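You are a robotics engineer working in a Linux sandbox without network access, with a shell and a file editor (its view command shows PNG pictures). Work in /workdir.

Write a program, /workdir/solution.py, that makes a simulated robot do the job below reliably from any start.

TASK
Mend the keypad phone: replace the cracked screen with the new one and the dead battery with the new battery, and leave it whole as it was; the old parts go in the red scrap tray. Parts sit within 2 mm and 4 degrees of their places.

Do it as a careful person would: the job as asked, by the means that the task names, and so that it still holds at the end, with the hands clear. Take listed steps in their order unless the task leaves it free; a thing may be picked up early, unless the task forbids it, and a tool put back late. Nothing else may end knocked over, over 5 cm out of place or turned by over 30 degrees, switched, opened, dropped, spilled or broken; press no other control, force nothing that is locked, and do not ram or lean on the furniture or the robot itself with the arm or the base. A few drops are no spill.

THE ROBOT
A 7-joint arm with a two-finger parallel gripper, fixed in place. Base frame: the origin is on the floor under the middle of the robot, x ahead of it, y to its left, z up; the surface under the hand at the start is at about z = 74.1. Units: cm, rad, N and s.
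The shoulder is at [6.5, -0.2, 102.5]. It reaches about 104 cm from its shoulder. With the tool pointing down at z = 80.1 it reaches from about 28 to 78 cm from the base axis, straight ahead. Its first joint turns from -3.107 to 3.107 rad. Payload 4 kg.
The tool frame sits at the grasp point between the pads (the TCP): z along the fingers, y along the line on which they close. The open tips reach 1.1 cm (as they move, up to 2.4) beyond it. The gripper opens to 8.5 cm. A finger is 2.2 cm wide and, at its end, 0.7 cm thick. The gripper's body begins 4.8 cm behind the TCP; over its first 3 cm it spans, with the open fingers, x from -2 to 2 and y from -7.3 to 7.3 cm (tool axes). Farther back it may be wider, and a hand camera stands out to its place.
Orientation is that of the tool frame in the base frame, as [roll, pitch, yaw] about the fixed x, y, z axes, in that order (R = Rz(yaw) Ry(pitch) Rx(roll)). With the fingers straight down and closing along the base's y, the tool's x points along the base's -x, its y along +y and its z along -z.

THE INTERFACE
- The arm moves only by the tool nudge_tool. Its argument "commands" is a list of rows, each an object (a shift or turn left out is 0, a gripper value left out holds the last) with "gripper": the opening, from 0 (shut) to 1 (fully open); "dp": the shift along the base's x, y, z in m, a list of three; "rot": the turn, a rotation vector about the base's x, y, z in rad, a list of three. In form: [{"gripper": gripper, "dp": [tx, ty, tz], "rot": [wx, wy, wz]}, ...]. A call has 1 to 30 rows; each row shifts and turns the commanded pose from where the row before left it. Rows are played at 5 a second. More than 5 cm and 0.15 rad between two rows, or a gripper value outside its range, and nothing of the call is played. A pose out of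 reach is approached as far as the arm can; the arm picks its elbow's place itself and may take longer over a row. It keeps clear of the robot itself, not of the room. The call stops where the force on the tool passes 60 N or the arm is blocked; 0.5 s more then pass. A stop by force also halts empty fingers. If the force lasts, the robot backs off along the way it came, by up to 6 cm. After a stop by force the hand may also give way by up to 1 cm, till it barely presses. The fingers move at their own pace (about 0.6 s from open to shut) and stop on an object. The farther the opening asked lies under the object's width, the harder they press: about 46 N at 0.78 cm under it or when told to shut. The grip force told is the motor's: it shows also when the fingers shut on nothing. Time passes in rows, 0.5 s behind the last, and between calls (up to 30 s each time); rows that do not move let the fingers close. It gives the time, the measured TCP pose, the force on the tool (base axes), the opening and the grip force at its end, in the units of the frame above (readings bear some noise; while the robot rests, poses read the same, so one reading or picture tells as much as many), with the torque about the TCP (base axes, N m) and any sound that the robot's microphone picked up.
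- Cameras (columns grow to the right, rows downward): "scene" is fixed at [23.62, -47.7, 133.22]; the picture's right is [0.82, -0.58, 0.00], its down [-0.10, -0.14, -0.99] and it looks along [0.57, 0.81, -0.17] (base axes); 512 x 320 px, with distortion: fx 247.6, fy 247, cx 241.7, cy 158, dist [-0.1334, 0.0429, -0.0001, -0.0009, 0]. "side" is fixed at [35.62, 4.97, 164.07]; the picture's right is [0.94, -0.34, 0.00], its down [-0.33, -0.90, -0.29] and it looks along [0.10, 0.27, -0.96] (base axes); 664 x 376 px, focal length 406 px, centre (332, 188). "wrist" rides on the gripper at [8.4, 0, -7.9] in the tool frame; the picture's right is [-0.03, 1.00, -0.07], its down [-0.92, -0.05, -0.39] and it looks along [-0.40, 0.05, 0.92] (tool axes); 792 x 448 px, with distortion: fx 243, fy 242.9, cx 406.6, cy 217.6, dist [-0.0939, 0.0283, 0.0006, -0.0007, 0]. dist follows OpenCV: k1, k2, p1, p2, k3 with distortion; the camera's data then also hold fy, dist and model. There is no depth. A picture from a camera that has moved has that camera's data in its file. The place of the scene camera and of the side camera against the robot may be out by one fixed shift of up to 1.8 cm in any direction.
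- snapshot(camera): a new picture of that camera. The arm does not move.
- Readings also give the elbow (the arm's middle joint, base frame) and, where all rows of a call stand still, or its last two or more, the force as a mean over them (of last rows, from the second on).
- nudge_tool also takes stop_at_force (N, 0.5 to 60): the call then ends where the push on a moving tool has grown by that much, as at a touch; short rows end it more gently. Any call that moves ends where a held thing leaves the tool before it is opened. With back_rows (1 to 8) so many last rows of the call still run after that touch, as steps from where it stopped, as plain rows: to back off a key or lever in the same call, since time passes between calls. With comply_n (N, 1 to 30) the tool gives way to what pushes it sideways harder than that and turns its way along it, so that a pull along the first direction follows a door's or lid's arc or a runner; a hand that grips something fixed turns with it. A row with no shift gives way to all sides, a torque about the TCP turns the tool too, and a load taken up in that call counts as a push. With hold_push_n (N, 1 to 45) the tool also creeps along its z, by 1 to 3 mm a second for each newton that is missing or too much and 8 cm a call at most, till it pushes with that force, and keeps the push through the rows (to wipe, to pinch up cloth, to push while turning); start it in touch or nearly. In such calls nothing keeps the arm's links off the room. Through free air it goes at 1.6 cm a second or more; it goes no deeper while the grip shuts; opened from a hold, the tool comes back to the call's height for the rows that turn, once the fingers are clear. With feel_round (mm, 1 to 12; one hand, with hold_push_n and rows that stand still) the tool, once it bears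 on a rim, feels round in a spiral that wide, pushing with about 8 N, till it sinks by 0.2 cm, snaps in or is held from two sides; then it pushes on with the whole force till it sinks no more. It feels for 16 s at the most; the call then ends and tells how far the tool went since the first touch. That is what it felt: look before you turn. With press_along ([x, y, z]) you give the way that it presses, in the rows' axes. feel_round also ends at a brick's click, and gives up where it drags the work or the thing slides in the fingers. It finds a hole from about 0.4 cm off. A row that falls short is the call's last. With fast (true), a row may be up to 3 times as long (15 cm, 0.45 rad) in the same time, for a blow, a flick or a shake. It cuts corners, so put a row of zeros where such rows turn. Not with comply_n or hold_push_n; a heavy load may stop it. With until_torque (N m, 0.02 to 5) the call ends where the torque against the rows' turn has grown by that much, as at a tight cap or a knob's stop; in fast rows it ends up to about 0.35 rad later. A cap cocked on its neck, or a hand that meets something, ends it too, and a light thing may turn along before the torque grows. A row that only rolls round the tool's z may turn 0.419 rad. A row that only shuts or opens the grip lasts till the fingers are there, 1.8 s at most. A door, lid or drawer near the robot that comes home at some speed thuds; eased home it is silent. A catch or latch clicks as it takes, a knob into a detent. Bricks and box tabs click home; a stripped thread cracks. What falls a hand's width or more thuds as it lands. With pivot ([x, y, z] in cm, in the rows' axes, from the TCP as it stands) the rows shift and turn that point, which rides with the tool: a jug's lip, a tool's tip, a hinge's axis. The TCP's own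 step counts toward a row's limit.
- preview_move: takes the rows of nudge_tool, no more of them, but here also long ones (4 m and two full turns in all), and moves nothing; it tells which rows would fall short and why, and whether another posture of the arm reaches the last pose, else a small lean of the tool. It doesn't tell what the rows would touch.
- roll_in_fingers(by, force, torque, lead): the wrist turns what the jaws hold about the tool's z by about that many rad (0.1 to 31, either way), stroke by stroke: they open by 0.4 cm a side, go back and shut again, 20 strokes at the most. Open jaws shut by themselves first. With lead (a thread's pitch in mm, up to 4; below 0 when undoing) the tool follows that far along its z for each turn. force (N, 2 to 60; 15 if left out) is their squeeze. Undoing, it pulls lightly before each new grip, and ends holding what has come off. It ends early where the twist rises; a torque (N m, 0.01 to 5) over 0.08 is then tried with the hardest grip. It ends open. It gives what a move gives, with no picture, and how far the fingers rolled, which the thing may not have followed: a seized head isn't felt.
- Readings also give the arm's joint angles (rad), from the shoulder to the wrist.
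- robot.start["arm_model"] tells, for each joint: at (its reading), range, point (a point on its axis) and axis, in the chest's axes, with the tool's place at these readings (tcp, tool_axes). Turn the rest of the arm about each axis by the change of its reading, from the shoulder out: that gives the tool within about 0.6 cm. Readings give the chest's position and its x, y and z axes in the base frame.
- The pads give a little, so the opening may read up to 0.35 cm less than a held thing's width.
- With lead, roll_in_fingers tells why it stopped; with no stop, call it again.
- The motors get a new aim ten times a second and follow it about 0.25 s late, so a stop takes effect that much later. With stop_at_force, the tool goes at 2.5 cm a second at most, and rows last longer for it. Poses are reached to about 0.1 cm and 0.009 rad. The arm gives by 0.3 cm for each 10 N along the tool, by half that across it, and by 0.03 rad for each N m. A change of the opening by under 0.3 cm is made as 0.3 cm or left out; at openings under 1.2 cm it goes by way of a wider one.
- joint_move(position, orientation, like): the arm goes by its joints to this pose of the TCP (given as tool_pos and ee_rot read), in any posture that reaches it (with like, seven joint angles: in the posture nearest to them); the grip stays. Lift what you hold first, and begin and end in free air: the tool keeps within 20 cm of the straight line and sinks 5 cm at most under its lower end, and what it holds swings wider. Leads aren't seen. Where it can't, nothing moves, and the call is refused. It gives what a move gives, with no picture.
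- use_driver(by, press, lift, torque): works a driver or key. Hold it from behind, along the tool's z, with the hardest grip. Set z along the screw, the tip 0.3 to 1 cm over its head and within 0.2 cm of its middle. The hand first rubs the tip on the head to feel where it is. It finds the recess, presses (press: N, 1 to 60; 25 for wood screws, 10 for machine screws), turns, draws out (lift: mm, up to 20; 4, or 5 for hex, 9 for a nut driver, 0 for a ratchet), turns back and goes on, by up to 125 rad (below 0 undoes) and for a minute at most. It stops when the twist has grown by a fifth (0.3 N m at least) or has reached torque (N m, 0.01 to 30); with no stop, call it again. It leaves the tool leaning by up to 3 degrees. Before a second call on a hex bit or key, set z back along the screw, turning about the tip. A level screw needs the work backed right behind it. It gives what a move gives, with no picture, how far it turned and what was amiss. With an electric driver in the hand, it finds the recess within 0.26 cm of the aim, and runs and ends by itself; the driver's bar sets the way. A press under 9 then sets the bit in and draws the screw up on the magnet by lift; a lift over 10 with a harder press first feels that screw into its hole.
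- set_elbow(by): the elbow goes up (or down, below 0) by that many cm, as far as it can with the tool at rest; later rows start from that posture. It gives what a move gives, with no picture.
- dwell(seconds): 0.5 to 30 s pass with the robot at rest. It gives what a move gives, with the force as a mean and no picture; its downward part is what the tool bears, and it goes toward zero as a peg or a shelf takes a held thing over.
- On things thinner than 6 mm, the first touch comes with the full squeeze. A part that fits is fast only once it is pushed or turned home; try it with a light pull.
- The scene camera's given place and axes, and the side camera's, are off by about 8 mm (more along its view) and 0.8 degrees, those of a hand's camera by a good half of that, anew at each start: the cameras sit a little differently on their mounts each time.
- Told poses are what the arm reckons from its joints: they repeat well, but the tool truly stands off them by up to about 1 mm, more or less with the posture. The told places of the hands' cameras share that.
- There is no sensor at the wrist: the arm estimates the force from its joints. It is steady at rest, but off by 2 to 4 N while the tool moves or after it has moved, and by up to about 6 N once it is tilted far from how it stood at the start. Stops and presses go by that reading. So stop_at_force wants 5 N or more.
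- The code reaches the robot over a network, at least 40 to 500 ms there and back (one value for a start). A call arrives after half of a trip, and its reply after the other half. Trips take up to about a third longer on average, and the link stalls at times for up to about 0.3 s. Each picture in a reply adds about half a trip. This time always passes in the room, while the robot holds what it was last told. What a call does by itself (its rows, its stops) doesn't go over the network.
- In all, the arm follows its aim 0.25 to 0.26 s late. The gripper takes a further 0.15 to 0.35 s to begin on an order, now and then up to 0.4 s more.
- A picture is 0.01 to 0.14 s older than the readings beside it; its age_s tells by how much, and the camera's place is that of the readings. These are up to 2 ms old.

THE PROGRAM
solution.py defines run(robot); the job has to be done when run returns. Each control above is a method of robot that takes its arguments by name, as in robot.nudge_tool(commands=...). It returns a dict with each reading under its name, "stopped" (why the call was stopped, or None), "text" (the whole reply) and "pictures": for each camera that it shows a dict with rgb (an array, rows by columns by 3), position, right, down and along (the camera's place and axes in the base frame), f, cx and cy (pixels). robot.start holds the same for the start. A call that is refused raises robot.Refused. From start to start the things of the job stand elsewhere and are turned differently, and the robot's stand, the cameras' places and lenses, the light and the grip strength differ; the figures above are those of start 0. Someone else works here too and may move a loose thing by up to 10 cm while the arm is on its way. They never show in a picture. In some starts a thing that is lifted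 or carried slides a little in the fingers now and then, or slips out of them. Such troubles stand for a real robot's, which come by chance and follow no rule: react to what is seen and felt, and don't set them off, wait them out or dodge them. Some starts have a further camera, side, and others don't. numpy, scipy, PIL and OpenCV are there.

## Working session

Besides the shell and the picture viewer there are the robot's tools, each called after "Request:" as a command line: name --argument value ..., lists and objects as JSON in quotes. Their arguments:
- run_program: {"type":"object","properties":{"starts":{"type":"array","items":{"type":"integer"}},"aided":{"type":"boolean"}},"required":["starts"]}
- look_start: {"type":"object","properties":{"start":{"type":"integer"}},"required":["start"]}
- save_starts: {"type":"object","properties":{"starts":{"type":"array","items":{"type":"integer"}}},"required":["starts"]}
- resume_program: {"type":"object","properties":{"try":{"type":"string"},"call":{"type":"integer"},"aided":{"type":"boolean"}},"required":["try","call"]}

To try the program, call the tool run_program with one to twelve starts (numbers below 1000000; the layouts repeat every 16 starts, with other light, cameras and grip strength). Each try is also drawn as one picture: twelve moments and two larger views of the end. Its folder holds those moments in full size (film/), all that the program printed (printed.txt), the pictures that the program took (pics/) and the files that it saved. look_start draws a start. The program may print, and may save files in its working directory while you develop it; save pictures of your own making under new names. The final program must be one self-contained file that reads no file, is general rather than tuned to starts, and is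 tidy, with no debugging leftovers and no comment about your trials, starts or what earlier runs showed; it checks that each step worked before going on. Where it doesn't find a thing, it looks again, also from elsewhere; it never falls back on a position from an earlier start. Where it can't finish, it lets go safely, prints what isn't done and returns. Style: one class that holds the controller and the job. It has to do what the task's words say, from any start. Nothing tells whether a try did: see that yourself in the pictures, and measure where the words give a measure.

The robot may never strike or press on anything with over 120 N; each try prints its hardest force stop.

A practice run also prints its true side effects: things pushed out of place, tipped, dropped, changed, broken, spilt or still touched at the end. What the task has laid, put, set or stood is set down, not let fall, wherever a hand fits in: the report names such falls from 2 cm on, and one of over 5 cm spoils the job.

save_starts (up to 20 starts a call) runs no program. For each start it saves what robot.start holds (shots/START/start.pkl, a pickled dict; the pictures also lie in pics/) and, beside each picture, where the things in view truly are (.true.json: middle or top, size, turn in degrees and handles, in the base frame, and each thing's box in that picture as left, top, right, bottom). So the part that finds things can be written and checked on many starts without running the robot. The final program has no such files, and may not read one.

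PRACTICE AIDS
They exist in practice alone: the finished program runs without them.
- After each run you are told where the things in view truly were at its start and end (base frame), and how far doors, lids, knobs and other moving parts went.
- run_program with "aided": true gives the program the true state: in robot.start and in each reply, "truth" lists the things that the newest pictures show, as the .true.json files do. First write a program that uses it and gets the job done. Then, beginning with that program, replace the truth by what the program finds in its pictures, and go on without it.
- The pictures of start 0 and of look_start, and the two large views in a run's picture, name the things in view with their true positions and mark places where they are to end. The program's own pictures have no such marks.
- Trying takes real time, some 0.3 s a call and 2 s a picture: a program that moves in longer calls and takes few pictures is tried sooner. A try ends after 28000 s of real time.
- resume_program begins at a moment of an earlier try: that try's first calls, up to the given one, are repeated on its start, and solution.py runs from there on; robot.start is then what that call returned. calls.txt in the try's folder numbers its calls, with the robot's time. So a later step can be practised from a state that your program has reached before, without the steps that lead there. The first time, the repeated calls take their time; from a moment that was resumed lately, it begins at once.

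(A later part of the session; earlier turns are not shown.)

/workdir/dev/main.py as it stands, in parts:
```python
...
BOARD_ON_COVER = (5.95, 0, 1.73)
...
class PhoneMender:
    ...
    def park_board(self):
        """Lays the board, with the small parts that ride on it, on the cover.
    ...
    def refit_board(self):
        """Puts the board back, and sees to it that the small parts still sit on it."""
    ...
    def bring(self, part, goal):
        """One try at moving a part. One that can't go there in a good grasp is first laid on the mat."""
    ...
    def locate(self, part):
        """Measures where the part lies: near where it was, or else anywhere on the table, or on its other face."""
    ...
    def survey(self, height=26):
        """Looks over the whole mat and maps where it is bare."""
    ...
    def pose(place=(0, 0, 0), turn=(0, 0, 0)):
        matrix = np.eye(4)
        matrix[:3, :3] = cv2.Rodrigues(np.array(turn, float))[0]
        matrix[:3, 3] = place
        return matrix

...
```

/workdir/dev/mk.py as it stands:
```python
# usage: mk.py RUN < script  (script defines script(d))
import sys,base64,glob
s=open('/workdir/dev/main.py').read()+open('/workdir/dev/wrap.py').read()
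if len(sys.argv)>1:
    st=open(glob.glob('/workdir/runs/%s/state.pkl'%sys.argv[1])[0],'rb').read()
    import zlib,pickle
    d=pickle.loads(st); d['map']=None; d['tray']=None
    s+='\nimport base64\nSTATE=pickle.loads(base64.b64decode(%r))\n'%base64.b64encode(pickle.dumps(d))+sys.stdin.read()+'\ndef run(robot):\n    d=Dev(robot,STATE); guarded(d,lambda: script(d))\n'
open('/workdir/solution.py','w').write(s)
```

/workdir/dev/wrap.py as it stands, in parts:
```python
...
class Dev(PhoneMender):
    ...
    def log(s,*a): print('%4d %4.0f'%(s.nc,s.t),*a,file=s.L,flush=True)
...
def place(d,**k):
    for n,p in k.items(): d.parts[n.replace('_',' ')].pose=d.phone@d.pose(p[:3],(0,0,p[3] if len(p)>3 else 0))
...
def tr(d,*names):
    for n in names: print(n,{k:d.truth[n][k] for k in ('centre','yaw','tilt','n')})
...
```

```bash
cd /workdir/dev; cut -c1-200 ../runs/060_start4022/log.txt | head -70; python mk.py 058_start4022 <<'E'
def script(d):
    place(d,cover=(-3.968,-12.005,-3.416,-0.198))
    d.survey()
    board,cover=d.parts['board'],d.parts['cover']
    d.log('MARK')
    d.locate(board)
    true=cover.pose
    cover.pose=true@d.pose((7,1,0))
    d.bring(board,cover.pose@d.pose(np.multiply(BOARD_ON_COVER,d.scale)))
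    cover.pose=true@d.pose((3,0.5,0))
    d.park_board()
    d.refit_board()
    tr(d,'main board','keypad','microphone','earpiece')
E
```

```text
  12  217 MARK
  21  226 inspect board True views [4, 5, 6] first 0.77 best 0.77 seat [-0.028 -0.014 -0.022  0.     0.     0.   ] h 4.22 moved [-0.03 -0.01 -0.02] true [-0.01 -0.06 -0.19] 0
  21  226 grasp board [0 0 0] cost 6.9 [ 1.88  0.    1.48  0.   -0.    0.  ]
  34  242 pick board True view 7 gap-w -0.04 ff 56.7 lag -0.02 [1.0, -0.7, -1.3]
  34  242 carry board to [  1.2  -21.2   -1.71   0.     0.    -0.2 ]
  39  249 held board view 8 first 0.71 [-0.11 -0.04  0.    0.    0.02  0.  ] best 0.71 [-0.11 -0.04  0.    0.    0.02  0.  ]
  51  262 carry board to [ 0.   -0.    0.83  0.    0.    0.  ]
  56  270 held board view 9 first 0.70 [-0.04 -0.02 -0.    0.   -0.01  0.  ] best 0.70 [-0.04 -0.02 -0.    0.   -0.01  0.  ]
  63  278   peck [ 0.04 -0.05 -0.   -0.   -0.    0.  ] [-0.9, -2.0, 2.4]
  63  278 insert board
  63  278 lay_board [-5.29 20.51  2.54 -0.   -0.    0.2 ] [-0.9, -2.0, 2.4] [0.37, -0.21, 0.05]
  77  293 inspect board True views [10, 11, 12] first 0.77 best 0.77 seat [ 0.025 -0.038 -0.018  0.     0.     0.001] h 4.23 moved [-0.02  0.01 -0.02] true [-0.05 -0.04 -0.19] 0
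  95  314 inspect cover True views [16, 17, 18] first 0.21 best 0.86 out [ -3.971 -12.001  -3.536   0.      0.     -0.198] h 0.00 moved [-1.  8. -0.] true [ 0.01 -0.09 -0.14] 0
  95  314 grasp cover [0 0 0] cost 7.7 [ 0.    0.    2.27  0.   -0.    0.  ]
 103  325 pick cover True view 19 gap-w -0.03 ff 56.4 lag 0.05 [0.4, -1.3, -0.5]
 103  325 carry cover to [ -4.56 -20.05  -3.42   0.     0.    -0.2 ]
 107  334 set_down [ 0.12 -0.02  1.32 -0.01  0.01 -0.  ] [-1.7, -1.5, 10.6]
 121  350 inspect cover True views [20, 21, 22] first 0.88 best 0.88 out [ -5.008 -20.272  -2.812  -0.263   0.038  -0.291] h 0.72 moved [-0.51 -0.29 -0.6 ] true [-0.   -0.02 -0.05] 15
 121  350 grasp cover [0 0 0] cost 7.7 [-0.   -0.1   2.27  0.04 -0.   -0.  ]
 130  362 pick cover True view 23 gap-w -0.03 ff 57.8 lag 0.03 [0.1, -1.4, -1.8]
 130  362 carry cover to [ -4.56 -20.05  -3.42   0.     0.    -0.2 ]
 134  369 set_down [ 0.17 -0.01  1.32 -0.01  0.    0.  ] [0.9, -1.6, 9.3]
 148  384 inspect cover True views [24, 25, 26] first 0.87 best 0.87 out [ -4.646 -19.993  -2.804  -0.261   0.035  -0.241] h 0.73 moved [-0.26  0.05 -0.59] true [-0.03 -0.07 -0.14] 15
 148  384 grasp cover [0 0 0] cost 7.7 [-0.   -0.09  2.27  0.04 -0.    0.  ]
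 161  400 pick cover True view 27 gap-w 0.02 ff 56.8 lag -0.03 [0.7, -0.8, -1.4]
 161  400 carry cover to [ -4.56 -20.05  -3.42   0.     0.    -0.2 ]
 165  407 set_down [ 0.09 -0.02  1.33 -0.01  0.01 -0.  ] [-1.4, -0.4, 11.0]
 179  424 inspect cover True views [28, 29, 30] first 0.88 best 0.88 out [ -4.719 -20.007  -2.813  -0.264   0.033  -0.248] h 0.72 moved [-0.25  0.04 -0.61] true [ 0.02 -0.03 -0.05] 15
 179  424 grasp cover [0 0 0] cost 7.7 [-0.   -0.1   2.27  0.04 -0.   -0.  ]
 192  442 pick cover True view 31 gap-w -0.03 ff 57.3 lag 0.05 [-0.4, 0.5, -2.8]
 192  442 carry cover to [ -4.56 -20.05  -3.42   0.     0.    -0.2 ]
 196  450 set_down [ 0.1  -0.07  1.37 -0.01  0.01 -0.  ] [-1.3, -1.2, 13.3]
 210  466 inspect cover True views [32, 33, 34] first 0.76 best 0.76 out [ -5.072 -20.435  -2.805  -0.262   0.034  -0.278] h 0.73 moved [-0.52 -0.41 -0.65] true [-0.05  0.01 -0.04] 15
 210  466 grasp cover [0 0 0] cost 7.7 [ 0.   -0.09  2.27  0.04 -0.    0.  ]
 223  483 pick cover True view 35 gap-w 0.02 ff 54.2 lag -0.01 [-0.3, -1.2, -1.9]
 223  483 carry cover to [ -4.56 -20.05  -3.42   0.     0.    -0.2 ]
 227  490 set_down [ 0.05  0.05  1.36 -0.    0.01 -0.  ] [-2.1, -0.9, 10.2]
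 241  505 inspect cover True views [36, 37, 38] first 0.87 best 0.87 out [ -5.019 -20.171  -2.801  -0.266   0.037  -0.285] h 0.73 moved [-0.47 -0.26 -0.63] true [-0.08 -0.05 -0.04] 15
 241  505 grasp board [0 0 0] cost 6.9 [ 1.88  0.    1.48 -0.    0.    0.  ]
 254  521 pick board True view 39 gap-w -0.04 ff 57.0 lag 0.11 [-0.6, -0.9, 1.5]
 254  521 carry board to [  0.74 -21.4   -1.03  -0.27   0.04  -0.28]
 259  528 held board view 40 first 0.67 [-0.09 -0.04 -0.   -0.    0.01  0.  ] best 0.67 [-0.09 -0.04 -0.   -0.    0.01  0.  ]
 269  539 lay_board [ 0.11 -0.03 -0.05  0.    0.01 -0.  ] [-0.3, -1.5, 1.6] [0.42, -0.13, 0.03]
 283  554 inspect board False views [] first 0.06 best 0.46
 283  554 EVENT miss board
 304  596 inspect board False views [] first 0.46 best 0.46
 304  596 EVENT miss board
 325  634 inspect board False views [] first 0.45 best 0.45
 325  634 EVENT miss board
 334  645 inspect board False views [] first 0.00 best 0.00
 367  710 inspect board False views [] first 0.00 best 0.00
lution.py", line 1241, in script
    d.park_board()
    ~~~~~~~~~~~~^^
  File "solution.py", line 137, in park_board
    self.transfer(board, find_spot, lambda pose: self.misfit(board, pose, cover.pose @ on_cover).max())
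    ~~~~~~~~~~~~~^^^^^^^^^^^^^^^^^^^^^^^^^^^^^^^^^^^^^^^^^^^^^^^^^^^^^^^^^^^^^^^^^^^^^^^^^^^^^^^^^^^^^^
  File "solution.py", line 189, in transfer
    if error(self.locate(part)) < 1 + 0.1 * attempt:
             ~~~~~~~~~~~^^^^^^
  File "solution.py", line 564, in locate
    raise RuntimeError(f"the {part.name} is not to be found")
RuntimeError: the board is not to be found
```

Request:
resume_program --try "058_start4022" --call 164 --aided true

```text
start 4022: the program ran to its end; ended at 490 s after 244 calls; force stops 0; side effects: none; picture: runs/061_start4022/film.png
truly, at the start (base frame, cm): new battery middle [57.6, 13.3, 75.3], turned -86.0 degrees; new screen middle [56.9, 21.3, 76.1], turned -86.0 degrees; keypad middle [45.9, 41.3, 79.7], turned -48.0 degrees; front cover middle [47.8, 43.1, 79.2], turned -48.0 degrees; cracked screen middle [49.5, 44.6, 79.5], turned -48.0 degrees; scrap tray top [32.5, 51.7, 75.3], turned -25.0 degrees; red scrap tray middle [32.5, 51.7, 76.2], turned -25.0 degrees; parts rest middle [42.5, 63.9, 75.4], turned -48.0 degrees
truly, at the end (base frame, cm): new battery middle [57.6, 13.3, 75.3], turned -86.0 degrees; new screen middle [56.9, 21.3, 76.1], turned -86.0 degrees; main board middle [47.9, 43.1, 79.3], turned -48.0 degrees; keypad middle [45.9, 41.3, 79.7], turned -48.0 degrees; earpiece middle [51.7, 46.7, 79.5], turned -48.0 degrees; microphone middle [43.8, 39.4, 79.5], turned -48.0 degrees; front cover middle [55.2, 33.4, 75.8], turned -59.0 degrees; cracked screen middle [29.8, 52.9, 75.5], turned -25.0 degrees; scrap tray top [32.5, 51.7, 75.3], turned -25.0 degrees; red scrap tray middle [32.5, 51.7, 76.2], turned -25.0 degrees; parts rest middle [42.5, 63.9, 75.4],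 turned -48.0 degrees; leaflet middle [71.8, 57.6, 88.0], turned -35.0 degrees; spares rest middle [59.2, 19.0, 75.4], turned -34.0 degrees
The board has slid in the fingers.
The cover is no longer where it was seen.
main board {'centre': [47.9, 43.1, 79.3], 'yaw': -48.0, 'tilt': 0, 'n': 38}
keypad {'centre': [45.9, 41.3, 79.7], 'yaw': -48.0, 'tilt': 0, 'n': 38}
microphone {'centre': [43.8, 39.4, 79.5], 'yaw': -48.0, 'tilt': 0, 'n': 38}
earpiece {'centre': [51.7, 46.7, 79.5], 'yaw': -48.0, 'tilt': 0, 'n': 38}
cpu 9 picks 4 slid board [-0.13 -0.26 -0.05]|pecks board 3
```

```bash
cd /workdir/dev; cut -c1-200 ../runs/061_start4022/log.txt | head -70
```

```text
  12  218 MARK
  21  228 inspect board True views [4, 5, 6] first 0.77 best 0.77 seat [-0.023 -0.01  -0.006  0.     0.     0.   ] h 4.24 moved [-0.02 -0.01 -0.01] true [-0.01 -0.05 -0.18] 0
  21  228 grasp board [0 0 0] cost 6.9 [ 1.88  0.    1.48  0.   -0.    0.  ]
  34  244 pick board True view 7 gap-w -0.04 ff 56.9 lag 0.03 [-0.3, -0.2, -2.3]
  34  244 carry board to [  8.85 -13.56  -1.71   0.     0.    -0.2 ]
  39  250 held board view 8 first 0.46 [ 0.16 -0.01  0.    0.   -0.01  0.  ] best 0.74 [-0.16 -0.02 -0.28  0.   -0.05 -0.  ]
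  39  250 EVENT slid board [-0.13 -0.26 -0.05]
  51  264 carry board to [ 0.   -0.    0.83  0.    0.    0.  ]
  56  271 held board view 9 first 0.66 [-0.01  0.    0.   -0.    0.   -0.  ] best 0.66 [-0.01  0.    0.   -0.    0.   -0.  ]
  63  280   peck [ 0.04 -0.01  0.41  0.    0.01 -0.  ] [-1.2, -1.0, 6.4]
  71  290   peck [ 0.14 -0.    0.39  0.    0.01  0.  ] [-0.9, -1.3, 8.2]
  79  301   peck [-0.13 -0.   -0.03 -0.    0.    0.  ] [1.7, -0.2, 0.4]
  79  301 insert board
  79  301 EVENT pecks board 3
  79  301 lay_board [-11.47  11.53   2.51  -0.     0.     0.2 ] [1.7, -0.2, 0.4] [0.06, 0.32, -0.03]
  93  315 inspect board True views [10, 11, 12] first 0.77 best 0.77 seat [-0.003 -0.012  0.028  0.     0.     0.001] h 4.27 moved [ 0.13 -0.01  0.05] true [ 0.01 -0.04 -0.14] 0
 111  335 inspect cover True views [16, 17, 18] first 0.38 best 0.87 out [ -3.948 -12.009  -3.536   0.      0.     -0.199] h 0.00 moved [-2.98 -0.5  -0.  ] true [ 0.03 -0.08 -0.14] 0
 111  335 grasp cover [0 0 0] cost 7.7 [ 0.   -0.    2.27  0.    0.    0.  ]
 124  352 pick cover True view 19 gap-w -0.03 ff 56.6 lag -0.00 [0.0, -0.2, -1.4]
 124  352 carry cover to [ -0.93 -12.1   -3.42   0.     0.    -0.2 ]
 133  364 set_down [ 0.07 -0.   -0.01 -0.   -0.   -0.  ] [-1.1, -0.6, 7.7]
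 147  379 inspect cover True views [20, 21, 22] first 0.86 best 0.86 out [ -0.945 -12.131  -3.536   0.      0.     -0.192] h 0.00 moved [-0.08 -0.03  0.01] true [-0.06 -0.06 -0.14] 0
 147  379 grasp board [0 0 0] cost 6.9 [ 1.88 -0.    1.48  0.   -0.   -0.  ]
 158  393 pick board True view 23 gap-w -0.04 ff 57.3 lag 0.08 [-0.2, -1.0, -0.7]
 158  393 carry board to [  4.82 -13.25  -1.71   0.     0.    -0.19]
 163  399 held board view 24 first 0.74 [-0.08 -0.01 -0.   -0.   -0.   -0.  ] best 0.74 [-0.08 -0.01 -0.   -0.   -0.   -0.  ]
 173  410 lay_board [ 0.03 -0.07  0.15  0.    0.01 -0.  ] [0.7, 0.0, 4.7] [0.07, 0.29, -0.09]
 187  425 inspect board True views [25, 26, 27] first 0.80 best 0.80 out [  4.803 -13.273  -2.526   0.      0.     -0.195] h 1.72 moved [-0.04  0.04 -0.14] true [-0.03 -0.05 -0.2 ] 0
 187  425 inspect board True views [25, 26, 27] first 0.80 best 0.80 out [  4.803 -13.273  -2.526   0.      0.     -0.195] h 1.72 moved [ 0.  0. -0.] true [-0.03 -0.05 -0.2 ] 0
 187  425 grasp board [0 0 0] cost 6.9 [ 1.88 -0.    1.48 -0.    0.   -0.  ]
 200  442 pick board True view 28 gap-w -0.04 ff 57.3 lag -0.02 [-0.3, -0.1, -0.6]
 200  442 carry board to [ 0.   -0.    0.83  0.    0.    0.  ]
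 205  448 held board view 29 first 0.66 [-0.05 -0.02 -0.    0.   -0.01 -0.  ] best 0.66 [-0.05 -0.02 -0.    0.   -0.01 -0.  ]
 212  457   peck [ 0.04  0.06  0.01  0.   -0.   -0.  ] [-1.6, -1.5, 2.4]
 212  457 insert board
 226  471 inspect board True views [30, 31, 32] first 0.76 best 0.76 seat [ 0.039 -0.026 -0.007  0.     0.    -0.   ] h 4.24 moved [-0.   -0.08 -0.01] true [-0.05 -0.02 -0.18] 0
 226  471 inspect keypad True views [30, 31, 32] first 0.82 best 0.82 seat [ 0.001 -0.061  0.031  0.     0.     0.001] h 4.44 moved [ 0.   -0.06  0.03] true [-0.03 -0.06 -0.24] 0
 235  480 inspect microphone True views [33, 34, 35] first 0.96 best 0.96 seat [ 0.024 -0.063  0.034  0.     0.    -0.002] h 4.44 moved [ 0.02 -0.06  0.03] true [ 0.02 -0.01 -0.02] 0
 244  490 inspect earpiece True views [36, 37, 38] first 0.88 best 0.88 seat [ 0.005 -0.022  0.007  0.     0.     0.006] h 4.41 moved [ 0.01 -0.02  0.01] true [ 0.02 -0.11 -0.09] 0
```

```bash
cd /workdir/dev; python mk.py; rm -rf ../runs/*/pics
```

```text
(no output)
```

Request:
run_program --starts '[5000,5001,5002,5003,5004,5006,5008,5009,5010,5011,5012,5024]' --aided true

```text
start 5000: the program ran to its end; ended at 753 s after 624 calls; force stops 0; side effects: none; picture: runs/062_start5000/film.png
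truly, at the start (base frame, cm): new battery middle [47.0, 22.5, 74.4], turned -22.0 degrees; new screen middle [39.6, 25.4, 75.2], turned -22.0 degrees; keypad middle [36.9, 37.8, 78.9], turned -45.0 degrees; front cover middle [38.9, 39.8, 78.3], turned -45.0 degrees; cracked screen middle [40.6, 41.4, 78.7], turned -45.0 degrees; scrap tray top [13.6, 55.8, 74.4], turned -31.0 degrees; spares rest middle [44.2, 29.5, 74.5], turned 29.0 degrees; parts rest middle [33.7, 56.7, 74.4], turned -64.0 degrees; red scrap tray middle [13.6, 55.8, 75.2], turned -31.0 degrees
truly, at the end (base frame, cm): new battery middle [38.4, 39.2, 77.8], turned -45.0 degrees; new screen middle [40.6, 41.5, 78.7], turned -45.0 degrees; keypad middle [36.9, 37.8, 78.9], turned -45.0 degrees; front cover middle [38.9, 39.8, 78.3], turned -45.0 degrees; cracked screen middle [16.1, 54.3, 74.6], turned -31.0 degrees; dead battery middle [10.9, 57.6, 74.8], turned -32.0 degrees; scrap tray top [13.6, 55.8, 74.4], turned -31.0 degrees; red scrap tray middle [13.6, 55.8, 75.2], turned -31.0 degrees; parts rest middle [33.7, 56.7, 74.4], turned -64.0 degrees; spares rest middle [44.2, 29.5, 74.5], turned 29.0 degrees
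The board slipped out on the way.
The new battery is no longer where it was seen.
The phone is mended and the old parts are in the scrap tray.
cpu 55 picks 10 unsettled@67 [ 0.05 -0.09 -0.08] 1|carry failed board|gone new battery

start 5001: the program ran to its end; ended at 596 s after 581 calls; force stops 0; side effects: none; picture: runs/062_start5001/film.png
truly, at the start (base frame, cm): new battery middle [58.1, 21.0, 74.9], turned -34.0 degrees; new screen middle [50.1, 27.2, 75.0], turned -16.0 degrees; keypad middle [45.3, 36.4, 78.6], turned -43.0 degrees; front cover middle [47.0, 38.3, 78.1], turned -43.0 degrees; cracked screen middle [48.5, 39.9, 78.4], turned -43.0 degrees; scrap tray top [30.4, 42.4, 74.3], turned 1.0 degrees; red scrap tray middle [30.4, 42.4, 75.2], turned 1.0 degrees; spares rest middle [52.7, 26.6, 74.3], turned -20.0 degrees; leaflet middle [60.7, 59.6, 87.5], turned -44.0 degrees; parts rest middle [34.6, 60.6, 74.4], turned -36.0 degrees
truly, at the end (base frame, cm): new battery middle [46.6, 37.8, 77.6], turned -43.0 degrees; new screen middle [48.5, 39.9, 78.4], turned -43.0 degrees; keypad middle [45.2, 36.5, 78.6], turned -43.0 degrees; front cover middle [47.0, 38.3, 78.1], turned -43.0 degrees; cracked screen middle [33.4, 42.5, 74.5], turned 0.0 degrees; dead battery middle [27.5, 42.2, 74.7], turned 2.0 degrees; scrap tray top [30.4, 42.4, 74.3], turned 1.0 degrees; red scrap tray middle [30.4, 42.4, 75.2], turned 1.0 degrees; spares rest middle [52.7, 26.6, 74.3], turned -20.0 degrees; parts rest middle [34.6, 60.6, 74.4], turned -36.0 degrees; leaflet middle [60.7, 59.6, 87.5], turned -44.0 degrees
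The new battery has slid in the fingers.
The phone is mended and the old parts are in the scrap tray.
cpu 56 picks 8 slid new battery [-0.02 -0.4   0.02]|pecks board 4|unsettled@511 [ 0.03 -0.13  0.01] 1|unsettled@535 [ 0.06  0.11 -0.03] 2

start 5002: the program ran to its end; ended at 702 s after 573 calls; force stops 0; side effects: none; picture: runs/062_start5002/film.png
truly, at the start (base frame, cm): new battery middle [72.8, 9.9, 75.6], turned -71.0 degrees; new screen middle [70.1, 17.5, 74.4], turned -71.0 degrees; keypad middle [64.4, 27.6, 79.1], turned -58.0 degrees; front cover middle [66.8, 29.2, 78.5], turned -58.0 degrees; cracked screen middle [68.9, 30.5, 78.9], turned -58.0 degrees; scrap tray top [51.9, 42.7, 74.5], turned -24.0 degrees; spares rest middle [73.3, 10.1, 74.6], turned -108.0 degrees
truly, at the end (base frame, cm): 
The phone is mended and the old parts are in the scrap tray.
cpu 50 picks 8 unsettled@500 [0.13 0.08 0.28] 1|unsettled@524 [-0.15 -0.   -0.08] 0

start 5003: the program ran to its end; ended at 666 s after 624 calls; force stops 0; side effects: none; picture: runs/062_start5003/film.png
truly, at the start (base frame, cm): new battery middle [59.7, 48.1, 75.4], turned -55.0 degrees; new screen middle [55.0, 54.4, 75.4], turned -54.0 degrees; keypad middle [38.0, 46.6, 78.9], turned -32.0 degrees; front cover middle [39.4, 48.8, 78.4], turned -32.0 degrees; cracked screen middle [40.6, 50.6, 78.7], turned -32.0 degrees; scrap tray top [19.0, 49.5, 74.5], turned -52.0 degrees; red scrap tray middle [19.0, 49.5, 75.3], turned -52.0 degrees
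truly, at the end (base frame, cm): new battery middle [39.0, 48.1, 77.9], turned -33.0 degrees; new screen middle [40.6, 50.6, 78.7], turned -32.0 degrees; keypad middle [38.1, 46.5, 78.9], turned -32.0 degrees; front cover middle [39.4, 48.8, 78.4], turned -33.0 degrees; cracked screen middle [17.1, 52.0, 74.7], turned -51.0 degrees; dead battery middle [20.8, 47.2, 74.9], turned -52.0 degrees; scrap tray top [19.0, 49.5, 74.5], turned -52.0 degrees; red scrap tray middle [19.0, 49.5, 75.3], turned -52.0 degrees; parts rest middle [27.0, 73.1, 74.7], turned -63.0 degrees; spares rest middle [56.0, 51.5, 74.6], turned -69.0 degrees
The phone is mended and the old parts are in the scrap tray.
cpu 66 picks 8 pecks new battery 8|unsettled@477 [ 0.07 -0.03  0.13] 1

start 5004: the program ran to its end; ended at 738 s after 564 calls; force stops 0; side effects: none; picture: runs/062_start5004/film.png
truly, at the start (base frame, cm): new battery middle [63.9, 46.6, 74.7], turned -52.0 degrees; new screen middle [59.0, 52.9, 74.5], turned -52.0 degrees; keypad middle [41.9, 49.5, 78.1], turned -31.0 degrees; front cover middle [43.3, 51.9, 77.5], turned -31.0 degrees; cracked screen middle [44.5, 53.9, 77.9], turned -31.0 degrees; scrap tray top [17.6, 59.6, 73.6], turned -31.0 degrees
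truly, at the end (base frame, cm): new battery middle [42.9, 51.3, 77.0], turned -31.0 degrees; new screen middle [44.5, 53.9, 77.9], turned -31.0 degrees; keypad middle [41.9, 49.6, 78.1], turned -31.0 degrees; front cover middle [43.3, 51.9, 77.5], turned -31.0 degrees; cracked screen middle [20.0, 58.1, 73.9], turned -31.0 degrees; dead battery middle [15.2, 61.1, 74.1], turned -31.0 degrees; scrap tray top [17.6, 59.6, 73.6], turned -31.0 degrees; red scrap tray middle [17.6, 59.6, 74.5], turned -31.0 degrees; parts rest middle [29.5, 67.9, 73.8], turned -30.0 degrees
The phone is mended and the old parts are in the scrap tray.
cpu 55 picks 8

start 5006: the program ran to its end; ended at 674 s after 567 calls; force stops 0; side effects: none; picture: runs/062_start5006/film.png
truly, at the start (base frame, cm): new battery middle [63.5, 24.0, 74.0], turned -5.0 degrees; new screen middle [55.7, 24.6, 74.4], turned -6.0 degrees; keypad middle [39.2, 41.6, 78.4], turned -46.0 degrees; front cover middle [41.1, 43.4, 77.8], turned -46.0 degrees; cracked screen middle [42.6, 44.9, 78.1], turned -46.0 degrees; scrap tray top [20.0, 63.7, 74.0], turned -55.0 degrees
truly, at the end (base frame, cm): new battery middle [40.6, 42.9, 77.3], turned -46.0 degrees; new screen middle [42.7, 44.9, 78.1], turned -46.0 degrees; keypad middle [39.2, 41.6, 78.4], turned -46.0 degrees; front cover middle [41.1, 43.4, 77.8], turned -46.0 degrees; cracked screen middle [18.3, 66.0, 74.2], turned -55.0 degrees; dead battery middle [21.8, 61.5, 74.4], turned -55.0 degrees; scrap tray top [20.0, 63.7, 74.0], turned -55.0 degrees; red scrap tray middle [20.0, 63.7, 74.9], turned -55.0 degrees; parts rest middle [41.8, 63.0, 74.1], turned -75.0 degrees
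The phone is mended and the old parts are in the scrap tray.
cpu 53 picks 8 unsettled@28 [ 0.11 -0.05  0.09] 0

start 5008: the program ran to its end; ended at 651 s after 566 calls; force stops 0; side effects: none; picture: runs/062_start5008/film.png
truly, at the start (base frame, cm): new battery middle [53.9, 16.6, 75.3], turned -68.0 degrees; new screen middle [50.8, 23.7, 75.0], turned -67.0 degrees; keypad middle [41.6, 35.1, 78.9], turned -44.0 degrees; front cover middle [43.4, 37.0, 78.4], turned -44.0 degrees; cracked screen middle [44.9, 38.6, 78.7], turned -44.0 degrees; scrap tray top [26.5, 48.9, 74.5], turned 3.0 degrees; red scrap tray middle [26.5, 48.9, 75.3], turned 3.0 degrees; parts rest middle [36.6, 59.0, 74.6], turned -40.0 degrees; spares rest middle [54.9, 21.1, 74.6], turned -69.0 degrees; leaflet middle [66.0, 50.9, 87.7], turned -49.0 degrees
truly, at the end (base frame, cm): new battery middle [42.9, 36.5, 77.9], turned -44.0 degrees; new screen middle [45.0, 38.6, 78.7], turned -44.0 degrees; keypad middle [41.5, 35.2, 78.9], turned -45.0 degrees; front cover middle [43.4, 37.0, 78.4], turned -44.0 degrees; cracked screen middle [22.9, 48.8, 74.7], turned 2.0 degrees; dead battery middle [29.3, 49.1, 74.9], turned 3.0 degrees; scrap tray top [26.5, 48.9, 74.5], turned 3.0 degrees; red scrap tray middle [26.5, 48.9, 75.3], turned 3.0 degrees; parts rest middle [36.6, 59.0, 74.6], turned -40.0 degrees; spares rest middle [54.9, 21.2, 74.6], turned -69.0 degrees
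The cracked screen slipped out while it was being set down.
The phone is mended and the old parts are in the scrap tray.
cpu 68 picks 8 DROP@133

start 5009: the program ran to its end; ended at 753 s after 582 calls; force stops 0; side effects: none; picture: runs/062_start5009/film.png
truly, at the start (base frame, cm): new battery middle [61.7, 34.1, 75.1], turned -26.0 degrees; new screen middle [55.0, 37.4, 75.0], turned -25.0 degrees; keypad middle [51.6, 47.4, 79.0], turned -49.0 degrees; front cover middle [53.6, 49.2, 78.4], turned -49.0 degrees; cracked screen middle [55.3, 50.6, 78.8], turned -49.0 degrees; scrap tray top [38.7, 58.0, 74.5], turned -78.0 degrees
truly, at the end (base frame, cm): new battery middle [53.1, 48.6, 77.9], turned -48.0 degrees; new screen middle [55.3, 50.6, 78.8], turned -49.0 degrees; keypad middle [51.6, 47.3, 79.0], turned -49.0 degrees; front cover middle [53.6, 49.2, 78.4], turned -49.0 degrees; cracked screen middle [39.2, 55.2, 74.8], turned 12.0 degrees; dead battery middle [38.1, 60.9, 74.9], turned 11.0 degrees; scrap tray top [38.7, 58.0, 74.5], turned -78.0 degrees; red scrap tray middle [38.7, 58.0, 75.4], turned -78.0 degrees; parts rest middle [51.7, 71.3, 74.6], turned -24.0 degrees; spares rest middle [59.1, 30.5, 74.7], turned -52.0 degrees
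The phone is mended and the old parts are in the scrap tray.
cpu 55 picks 8 unsettled@199 [ 0.09 -0.06  0.07] 0

start 5010: the program ran to its end; ended at 615 s after 579 calls; force stops 0; side effects: none; picture: runs/062_start5010/film.png
truly, at the start (base frame, cm): new battery middle [65.1, 41.0, 74.1], turned -55.0 degrees; new screen middle [61.0, 47.1, 74.8], turned -56.0 degrees; keypad middle [42.3, 51.3, 78.7], turned -44.0 degrees; front cover middle [44.3, 53.4, 78.1], turned -44.0 degrees; cracked screen middle [46.0, 55.1, 78.4], turned -44.0 degrees; scrap tray top [16.1, 66.2, 74.1], turned -34.0 degrees; red scrap tray middle [16.1, 66.2, 75.0], turned -34.0 degrees; spares rest middle [58.8, 46.9, 74.2], turned -101.0 degrees; parts rest middle [33.6, 73.1, 74.2], turned -26.0 degrees
truly, at the end (base frame, cm): new battery middle [43.7, 52.8, 77.5], turned -44.0 degrees; new screen middle [45.9, 55.1, 78.4], turned -44.0 degrees; keypad middle [42.3, 51.3, 78.7], turned -44.0 degrees; front cover middle [44.3, 53.4, 78.1], turned -44.0 degrees; cracked screen middle [13.4, 68.1, 74.4], turned -34.0 degrees; dead battery middle [18.7, 64.6, 74.5], turned -34.0 degrees; scrap tray top [16.1, 66.2, 74.1], turned -34.0 degrees; red scrap tray middle [16.1, 66.2, 75.0], turned -34.0 degrees; parts rest middle [33.6, 73.1, 74.2], turned -26.0 degrees
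The phone is mended and the old parts are in the scrap tray.
cpu 54 picks 8 unsettled@528 [-0.08  0.09  0.04] 1

start 5011: the program ran to its end; ended at 680 s after 568 calls; force stops 0; side effects: none; picture: runs/062_start5011/film.png
truly, at the start (base frame, cm): new battery middle [74.6, 19.9, 74.5], turned -57.0 degrees; new screen middle [70.3, 26.6, 73.3], turned -58.0 degrees; keypad middle [50.2, 41.2, 77.9], turned -54.0 degrees; front cover middle [52.2, 42.7, 77.3], turned -54.0 degrees; cracked screen middle [53.9, 44.0, 77.7], turned -54.0 degrees; scrap tray top [27.9, 60.9, 73.5], turned -51.0 degrees; red scrap tray middle [27.9, 60.9, 74.4], turned -51.0 degrees
truly, at the end (base frame, cm): new battery middle [51.6, 42.3, 76.9], turned -54.0 degrees; new screen middle [54.0, 44.0, 77.7], turned -54.0 degrees; keypad middle [50.2, 41.3, 77.9], turned -54.0 degrees; front cover middle [52.2, 42.7, 77.3], turned -54.0 degrees; cracked screen middle [25.9, 63.4, 73.7], turned -52.0 degrees; dead battery middle [29.8, 58.7, 73.9], turned -52.0 degrees; scrap tray top [27.9, 60.9, 73.5], turned -51.0 degrees; red scrap tray middle [27.9, 60.9, 74.4], turned -51.0 degrees; parts rest middle [51.5, 61.9, 73.7], turned -62.0 degrees
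The phone is mended and the old parts are in the scrap tray.
cpu 53 picks 8

start 5012: the program ran to its end; ended at 707 s after 569 calls; force stops 0; side effects: none; picture: runs/062_start5012/film.png
truly, at the start (base frame, cm): new battery middle [62.1, 7.0, 75.4], turned -56.0 degrees; new screen middle [57.9, 13.2, 76.1], turned -58.0 degrees; keypad middle [45.9, 28.4, 79.7], turned -56.0 degrees; front cover middle [48.1, 29.8, 79.2], turned -56.0 degrees; cracked screen middle [49.8, 31.0, 79.5], turned -56.0 degrees; scrap tray top [25.6, 45.4, 75.4], turned -71.0 degrees; red scrap tray middle [25.6, 45.4, 76.1], turned -71.0 degrees; parts rest middle [41.2, 48.5, 77.0], turned -82.0 degrees
truly, at the end (base frame, cm): new battery middle [47.4, 29.4, 78.7], turned -56.0 degrees; new screen middle [49.8, 31.0, 79.5], turned -56.0 degrees; keypad middle [45.9, 28.4, 79.7], turned -56.0 degrees; front cover middle [48.1, 29.8, 79.2], turned -56.0 degrees; cracked screen middle [25.9, 42.9, 75.6], turned 13.0 degrees; dead battery middle [24.6, 48.1, 75.7], turned 19.0 degrees; scrap tray top [25.6, 45.4, 75.4], turned -71.0 degrees; red scrap tray middle [25.6, 45.4, 76.1], turned -71.0 degrees; parts rest middle [41.2, 48.5, 77.0], turned -82.0 degrees
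The cracked screen slipped out on the way.
The phone is mended and the old parts are in the scrap tray.
cpu 85 picks 8 carry failed cracked screen|DROP@130|unsettled@348 [0.11 0.03 0.06] 3|pecks board 3

start 5024: the program ran to its end; ended at 613 s after 587 calls; force stops 0; side effects: none; picture: runs/062_start5024/film.png
truly, at the start (base frame, cm): new battery middle [53.8, 16.6, 75.3], turned -68.0 degrees; new screen middle [50.8, 23.7, 75.0], turned -68.0 degrees; keypad middle [41.6, 35.1, 78.9], turned -44.0 degrees; front cover middle [43.4, 37.0, 78.4], turned -44.0 degrees; cracked screen middle [44.9, 38.6, 78.7], turned -44.0 degrees; scrap tray top [26.5, 48.9, 74.5], turned 3.0 degrees; spares rest middle [54.9, 21.1, 74.6], turned -69.0 degrees
truly, at the end (base frame, cm): new battery middle [42.9, 36.5, 77.9], turned -44.0 degrees; new screen middle [44.9, 38.6, 78.7], turned -44.0 degrees; keypad middle [41.5, 35.2, 78.9], turned -44.0 degrees; front cover middle [43.4, 37.0, 78.4], turned -44.0 degrees; cracked screen middle [30.3, 47.2, 74.7], turned -7.0 degrees; dead battery middle [23.6, 48.8, 74.9], turned 3.0 degrees; scrap tray top [26.5, 49.0, 74.5], turned 3.0 degrees; red scrap tray middle [26.5, 49.0, 75.3], turned 3.0 degrees; parts rest middle [36.6, 59.0, 74.6], turned -40.0 degrees; spares rest middle [54.9, 21.2, 74.6], turned -70.0 degrees
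The cracked screen slipped out on the way.
The phone is mended and the old parts are in the scrap tray.
cpu 60 picks 8 unsettled@28 [ 0.1  -0.06  0.1 ] 1|DROP@132|carry failed cracked screen|pecks new screen 3|unsettled@540 [ 0.08 -0.03 -0.09] 1
```

```bash
cd /workdir/runs; grep -B4 -A9 "carry failed" 062_start5000/log.txt | cut -c1-200; echo; grep -B4 -A6 "carry failed" 062_start5012/log.txt | cut -c1-200; echo; grep -B14 -A4 "EVENT pecks" 062_start5003/log.txt | cut -c1-200; echo; grep -B12 -A4 "EVENT pecks" 062_start5001/log.txt | cut -c1-200; echo; grep -B10 -A4 "EVENT pecks" 062_start5012/log.txt | cut -c1-200; echo; grep -h -A1 lay_board 062*/log.txt | cut -c1-200
```

```text
 174  214 inspect cover True views [33, 34, 35] first 0.81 best 0.81 out [  2.053 -22.927  -3.56    0.      0.      0.601] h 0.00 moved [ 0.01 -0.01  0.  ] true [-0.02 -0.07 -0.07] 0
 174  214 grasp board [0 0 0] cost 7.2 [ 2.01  0.    1.37  0.   -0.   -0.  ]
 187  230 pick board True view 36 gap-w -0.02 ff 47.6 lag 0.01 [1.0, -0.2, 1.7]
 187  230 carry board to [  7.25 -19.36  -1.6    0.     0.     0.6 ]
 188  232 EVENT carry failed board
 202  246 inspect board True views [37, 38, 39] first 0.81 best 0.81 seat [-0.02  -0.006  0.006  0.     0.    -0.002] h 4.33 moved [ 0.02  0.02 -1.32] true [ 0.04 -0.08 -0.17] 0
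 211  254 inspect cover True views [40, 41, 42] first 0.83 best 0.83 out [  2.058 -22.946  -3.56    0.      0.      0.602] h 0.00 moved [-0.01 -0.02  0.  ] true [-0.01 -0.08 -0.07] 0
 211  254 grasp board [0 0 0] cost 7.2 [ 2.01  0.    1.37  0.    0.   -0.  ]
 224  271 pick board True view 43 gap-w -0.06 ff 49.0 lag 0.02 [1.2, -0.6, 2.0]
 224  271 carry board to [  7.25 -19.38  -1.6    0.     0.     0.6 ]
 229  278 held board view 44 first 0.82 [-0.08 -0.   -0.   -0.   -0.    0.  ] best 0.82 [-0.08 -0.   -0.   -0.   -0.    0.  ]
 239  288 lay_board [ 0.04 -0.05  0.    0.    0.01  0.  ] [-0.4, -1.1, 6.4] [0.04, 0.33, -0.03]
 253  303 inspect board True views [45, 46, 47] first 0.83 best 0.83 out [  7.286 -19.407  -2.499   0.      0.      0.6  ] h 1.82 moved [-0.02  0.   -0.01] true [ 0.   -0.08 -0.17] 0
 262  312 inspect dead battery True views [48, 49, 50] first 0.96 best 0.96 seat [ 0.001  0.008 -0.054  0.     0.     0.   ] h 3.38 moved [ 0.    0.01 -0.05] true [ 0.04 -0.06 -0.08] 0

  99  126 inspect cracked screen True views [17, 18, 19] first 0.97 best 0.97 seat [-0.044  0.005 -0.018  0.     0.     0.   ] h 4.33 moved [-0.04  0.   -0.02] true [ 0.    0.04 -0.06] 0
 114  144 grasp cracked screen [0 0 0] cost 3.6 [0.   0.   2.38 0.   0.   0.  ]
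 126  160 pick cracked screen True view 25 gap-w -0.03 ff 21.3 lag 0.00 [1.2, 1.1, 1.1]
 126  160 carry cracked screen to [-10.65  22.67  -3.01   0.     0.     1.31]
 129  166 EVENT carry failed cracked screen
 130  166 EVENT DROP@130
 130  166 stopped in row 1: the held thing left the tool; the commanded pose is now the measured one [1.6, 2.4, 1.9] [-10.61  22.7    3.51] [0.986, 0.681, -0.208, 1.71, 0.187, 0.775, 0.62] 3.41
 143  180 inspect cracked screen True views [26, 27, 28] first 0.09 best 0.96 out [-13.286  23.213  -3.961   0.      0.      1.211] h 0.39 moved [ 0.4   0.61 -4.18] true [-0.06  0.06 -0.1 ] 0
 155  199 inspect board True views [30, 31, 32] first 0.73 best 0.74 seat [-0.03   0.032  0.014  0.     0.     0.002] h 4.21 moved [-0.03  0.03  0.01] true [ 0.03 -0.02 -0.11] 0
 164  221 inspect cover True views [33, 34, 35] first 0.87 best 0.87 out [ -9.974 -12.951  -3.521  -0.     -0.     -1.595] h 0.00 moved [-0.    0.01  0.  ] true [ 0.06  0.06 -0.08] 0
 164  221 grasp board [0 0 0] cost 6.7 [ 1.79 -0.    1.55  0.   -0.   -0.  ]

 287  311 inspect new battery True views [54, 55, 56] first 0.96 best 0.96 out [ 10.942 -17.385  -2.447   0.147   0.3    -0.377] h 0.97 moved [-0.24 -0.19  0.54] true [-0.06 -0.02 -0.04] 19
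 287  311 grasp new battery [ 0.   0.3 -1.5] cost 13.1 [-1.8   0.04  2.69 -0.01 -0.3   0.  ]
 300  326 pick new battery True view 57 gap-w 0.01 ff 30.0 lag -0.07 [-0.5, -1.5, -1.4]
 300  326 carry new battery to [-0.78 -0.    0.    0.    0.   -0.  ]
 305  332 held new battery view 58 first 0.93 [ 0.1   0.04  0.    0.   -0.04  0.  ] best 0.93 [ 0.1   0.04  0.    0.   -0.04  0.  ]
 312  340   peck [ 0.08  0.01  0.28  0.   -0.    0.  ] [-1.6, -1.5, 6.3]
 320  348   peck [ 0.17  0.02  0.28  0.   -0.    0.  ] [-0.1, -3.2, 6.8]
 323  353   peck [-0.13  0.02  0.25  0.   -0.    0.  ] [-0.7, -3.0, 6.4]
 329  359   peck [ 0.05  0.13  0.23 -0.    0.    0.  ] [-1.2, -2.2, 4.0]
 337  368   peck [-0.03 -0.11  0.26  0.01 -0.    0.  ] [-1.8, -2.1, 4.9]
 345  376   peck [ 0.24  0.05  0.24  0.01 -0.    0.  ] [-2.4, -2.2, 9.5]
 348  381   peck [-0.23  0.06  0.28  0.01 -0.01  0.  ] [-0.6, -0.6, 5.1]
 356  390   peck [-0.01  0.12  0.22  0.    0.    0.  ] [-1.8, -1.8, 6.7]
 356  390 insert new battery
 356  390 EVENT pecks new battery 8
 370  405 inspect new battery True views [59, 60, 61] first 0.95 best 0.95 seat [ 0.003 -0.036 -0.062  0.     0.    -0.007] h 3.35 moved [ 0.01 -0.15 -0.28] true [ 0.02 -0.04 -0.13] 0
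 379  411 inspect board True views [62, 63, 64] first 0.82 best 0.82 out [ -2.223 -13.     -2.577   0.      0.      0.007] h 1.65 moved [ 0.  0. -0.] true [ 0.    0.01 -0.24] 0
 379  411 grasp board [0 0 0] cost 6.8 [ 1.84 -0.    1.51  0.   -0.   -0.  ]
 392  425 pick board True view 65 gap-w -0.03 ff 84.1 lag -0.04 [0.7, -0.7, 0.8]

 298  318 insert new battery
 312  329 inspect new battery True views [59, 60, 61] first 0.95 best 0.95 seat [ 0.023 -0.013 -0.007  0.     0.     0.005] h 3.41 moved [-0.    0.01  0.07] true [-0.04 -0.02 -0.01] 0
 321  338 inspect board True views [62, 63, 64] first 0.80 best 0.80 out [  9.157 -19.905  -2.556   0.      0.     -0.999] h 1.67 moved [ 0.01  0.01 -0.02] true [-0.01  0.04 -0.15] 0
 321  338 grasp board [0 0 0] cost 6.8 [ 1.84  0.    1.51  0.   -0.   -0.  ]
 334  352 pick board True view 65 gap-w -0.04 ff 44.0 lag -0.03 [1.1, -0.3, -1.3]
 334  352 carry board to [0.   0.   0.81 0.   0.   0.  ]
 339  359 held board view 66 first 0.64 [-0.07 -0.   -0.    0.   -0.01  0.  ] best 0.64 [-0.07 -0.   -0.    0.   -0.01  0.  ]
 346  366   peck [ 0.07 -0.02  0.28  0.    0.01  0.  ] [2.0, 0.8, 5.4]
 353  375   peck [ 0.14  0.02  0.26 -0.    0.01 -0.  ] [-1.9, -0.6, 6.1]
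 356  379   peck [-0.1   0.01  0.5   0.    0.01 -0.  ] [-1.3, -0.1, 10.4]
 359  384   peck [ 0.07  0.06  0.07  0.   -0.   -0.  ] [2.4, 1.5, 3.3]
 359  384 insert board
 359  384 EVENT pecks board 4
 373  395 inspect board True views [67, 68, 69] first 0.78 best 0.78 seat [-0.045  0.038  0.026  0.     0.     0.001] h 4.25 moved [-0.12 -0.02 -0.04] true [ 0.01  0.04 -0.07] 0
 373  395 inspect keypad True views [67, 68, 69] first 0.87 best 0.87 seat [-0.034  0.086  0.045  0.     0.    -0.004] h 4.43 moved [-0.03  0.09  0.04] true [ 0.   -0.04 -0.16] 0
 382  402 inspect microphone True views [70, 71, 72] first 0.95 best 0.95 seat [-0.065  0.045 -0.034  0.     0.    -0.011] h 4.35 moved [-0.06  0.04 -0.03] true [ 0.05  0.01 -0.02] 0
 391  408 inspect earpiece True views [73, 74, 75] first 0.83 best 0.83 seat [-0.061  0.021 -0.005  0.     0.     0.001] h 4.38 moved [-0.06  0.02 -0.01] true [ 0.02  0.01 -0.03] 0

 321  414 inspect board True views [62, 63, 64] first 0.78 best 0.78 out [-10.012 -18.547  -2.557  -0.     -0.     -1.597] h 1.64 moved [ 0.03 -0.01 -0.01] true [ 0.06 -0.   -0.18] 0
 321  414 grasp board [0 0 0] cost 6.7 [ 1.79 -0.    1.55 -0.   -0.   -0.  ]
 334  431 pick board True view 65 gap-w -0.06 ff 76.7 lag -0.06 [-0.2, 2.8, 4.0]
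 334  431 carry board to [ 0.   -0.    0.79  0.    0.    0.  ]
 339  439 held board view 66 first 0.57 [ 0.03  0.02 -0.   -0.   -0.04 -0.  ] best 0.57 [ 0.03  0.02 -0.   -0.   -0.04 -0.  ]
 341  443   peck [ 0.04  0.01  0.32 -0.    0.02  0.  ] [0.2, 1.1, 10.5]
 348  450 EVENT unsettled@348 [0.11 0.03 0.06] 3
 349  453   peck [0.2  0.05 0.51 0.   0.01 0.  ] [-0.2, 0.4, 15.2]
 357  463   peck [-0.05 -0.    0.11  0.    0.   -0.  ] [2.3, 3.0, 4.7]
 357  463 insert board
 357  463 EVENT pecks board 3
 371  477 inspect board True views [67, 68, 69] first 0.72 best 0.72 seat [-0.053  0.011 -0.006  0.     0.     0.   ] h 4.19 moved [-0.    0.01 -0.12] true [ 0.03  0.05 -0.13] 0
 371  477 inspect keypad True views [67, 68, 69] first 0.83 best 0.83 seat [-0.036  0.023 -0.004  0.     0.     0.004] h 4.35 moved [-0.04  0.02 -0.  ] true [ 0.02  0.04 -0.24] 0
 380  498 inspect microphone True views [70, 71, 72] first 0.94 best 0.94 seat [-0.068  0.018 -0.013  0.     0.    -0.014] h 4.34 moved [-0.07  0.02 -0.01] true [-0.    0.03 -0.04] 0
 389  505 inspect earpiece True views [73, 74, 75] first 0.85 best 0.85 seat [-0.077  0.007 -0.013  0.     0.     0.005] h 4.34 moved [-0.08  0.01 -0.01] true [-0.03  0.04 -0.07] 0

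 239  288 lay_board [ 0.04 -0.05  0.    0.    0.01  0.  ] [-0.4, -1.1, 6.4] [0.04, 0.33, -0.03]
 253  303 inspect board True views [45, 46, 47] first 0.83 best 0.83 out [  7.286 -19.407  -2.499   0.      0.      0.6  ] h 1.82 moved [-0.02  0.   -0.01] true [ 0.   -0.08 -0.17] 0
--
 188  195 lay_board [ 0.02 -0.   -0.    0.   -0.    0.  ] [-0.9, -2.2, 3.0] [0.32, -0.02, 0.21]
 202  209 inspect board True views [38, 39, 40] first 0.79 best 0.79 out [  9.14  -19.9    -2.535   0.      0.     -0.999] h 1.69 moved [ 0.01 -0.01  0.02] true [-0.03  0.03 -0.13] 0
--
 198  248 lay_board [ 0.02 -0.06  0.   -0.    0.   -0.  ] [-0.7, 0.1, 4.4] [-0.14, -0.05, -0.2]
 212  264 inspect board True views [38, 39, 40] first 0.81 best 0.81 out [  3.51  -30.971  -2.466   0.      0.     -0.002] h 1.89 moved [-0.03  0.06  0.  ] true [-0.01 -0.04 -0.2 ] 0
--
 201  208 lay_board [ 0.02 -0.01 -0.01  0.01  0.01  0.01] [-2.1, -1.8, 6.9] [0.12, 0.07, -0.04]
 215  222 inspect board True views [38, 39, 40] first 0.83 best 0.83 out [ -2.224 -13.004  -2.573   0.      0.      0.006] h 1.65 moved [ 0.   -0.02 -0.01] true [ 0.01  0.01 -0.24] 0
--
 201  263 lay_board [ 0.02  0.08  0.01 -0.    0.01 -0.  ] [-1.0, -0.6, 4.3] [-0.02, 0.26, 0.18]
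 215  278 inspect board True views [38, 39, 40] first 0.82 best 0.82 out [ -1.904 -12.089  -2.527   0.      0.     -0.208] h 1.77 moved [-0.02  0.04 -0.03] true [-0.04 -0.03 -0.19] 0
--
 202  240 lay_board [ 0.04  0.04  0.04 -0.    0.   -0.  ] [-0.3, 0.4, 4.8] [-0.09, -0.03, -0.05]
 216  253 inspect board True views [38, 39, 40] first 0.79 best 0.79 out [  5.793 -13.058  -2.514   0.      0.     -0.004] h 1.71 moved [-0.05 -0.02  0.  ] true [-0.05  0.04 -0.12] 0
--
 196  231 lay_board [ 0.02  0.07 -0.02  0.    0.01  0.  ] [-1.3, -1.4, 6.3] [0.14, 0.12, -0.03]
 210  245 inspect board True views [38, 39, 40] first 0.83 best 0.83 out [  7.018 -19.804  -2.55   -0.     -0.     -1.593] h 1.69 moved [-0.01 -0.    0.01] true [ 0.06  0.04 -0.18] 0
--
 203  265 lay_board [-0.02 -0.13  0.01 -0.   -0.    0.  ] [1.6, 0.5, 3.3] [-0.06, 0.48, -0.2]
 217  280 inspect board True views [38, 39, 40] first 0.79 best 0.79 out [  7.898 -24.933  -2.534   0.      0.      0.002] h 1.72 moved [-0.04  0.12 -0.01] true [ 0.04 -0.09 -0.05] 0
--
 198  215 lay_board [-0.01 -0.02 -0.04  0.   -0.   -0.  ] [-1.1, -0.2, 1.8] [-0.04, -0.16, 0.28]
 212  228 inspect board True views [38, 39, 40] first 0.81 best 0.81 out [-1.538 12.965 -2.473  0.     0.     0.008] h 1.88 moved [-0.01 -0.    0.04] true [-0.01 -0.05 -0.13] 0
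--
 200  242 lay_board [ 0.01  0.01  0.36 -0.    0.01 -0.  ] [1.1, -2.5, 9.0] [-0.34, 0.54, 0.05]
 214  258 inspect board True views [38, 39, 40] first 0.78 best 0.78 out [  2.754 -13.063  -2.523   0.      0.     -0.006] h 1.68 moved [ 0.02  0.01 -0.32] true [ 0.06 -0.06 -0.07] 0
--
 187  249 lay_board [-0.01  0.07  0.03 -0.    0.    0.  ] [-1.7, 2.1, 6.9] [-0.44, 0.06, -0.07]
 201  263 inspect board True views [38, 39, 40] first 0.78 best 0.78 out [-10.001 -18.52   -2.548  -0.     -0.     -1.597] h 1.65 moved [-0.03  0.04 -0.01] true [ 0.05  0.03 -0.17] 0
--
 195  208 lay_board [-0.01 -0.   -0.06 -0.    0.   -0.  ] [-0.9, -0.7, 4.0] [0.09, 0.02, 0.02]
 209  221 inspect board True views [41, 42, 43] first 0.80 best 0.80 out [  6.896 -19.76   -2.509  -0.     -0.     -1.593] h 1.73 moved [-0.07  0.01  0.09] true [-0.05  0.07 -0.19] 0
```

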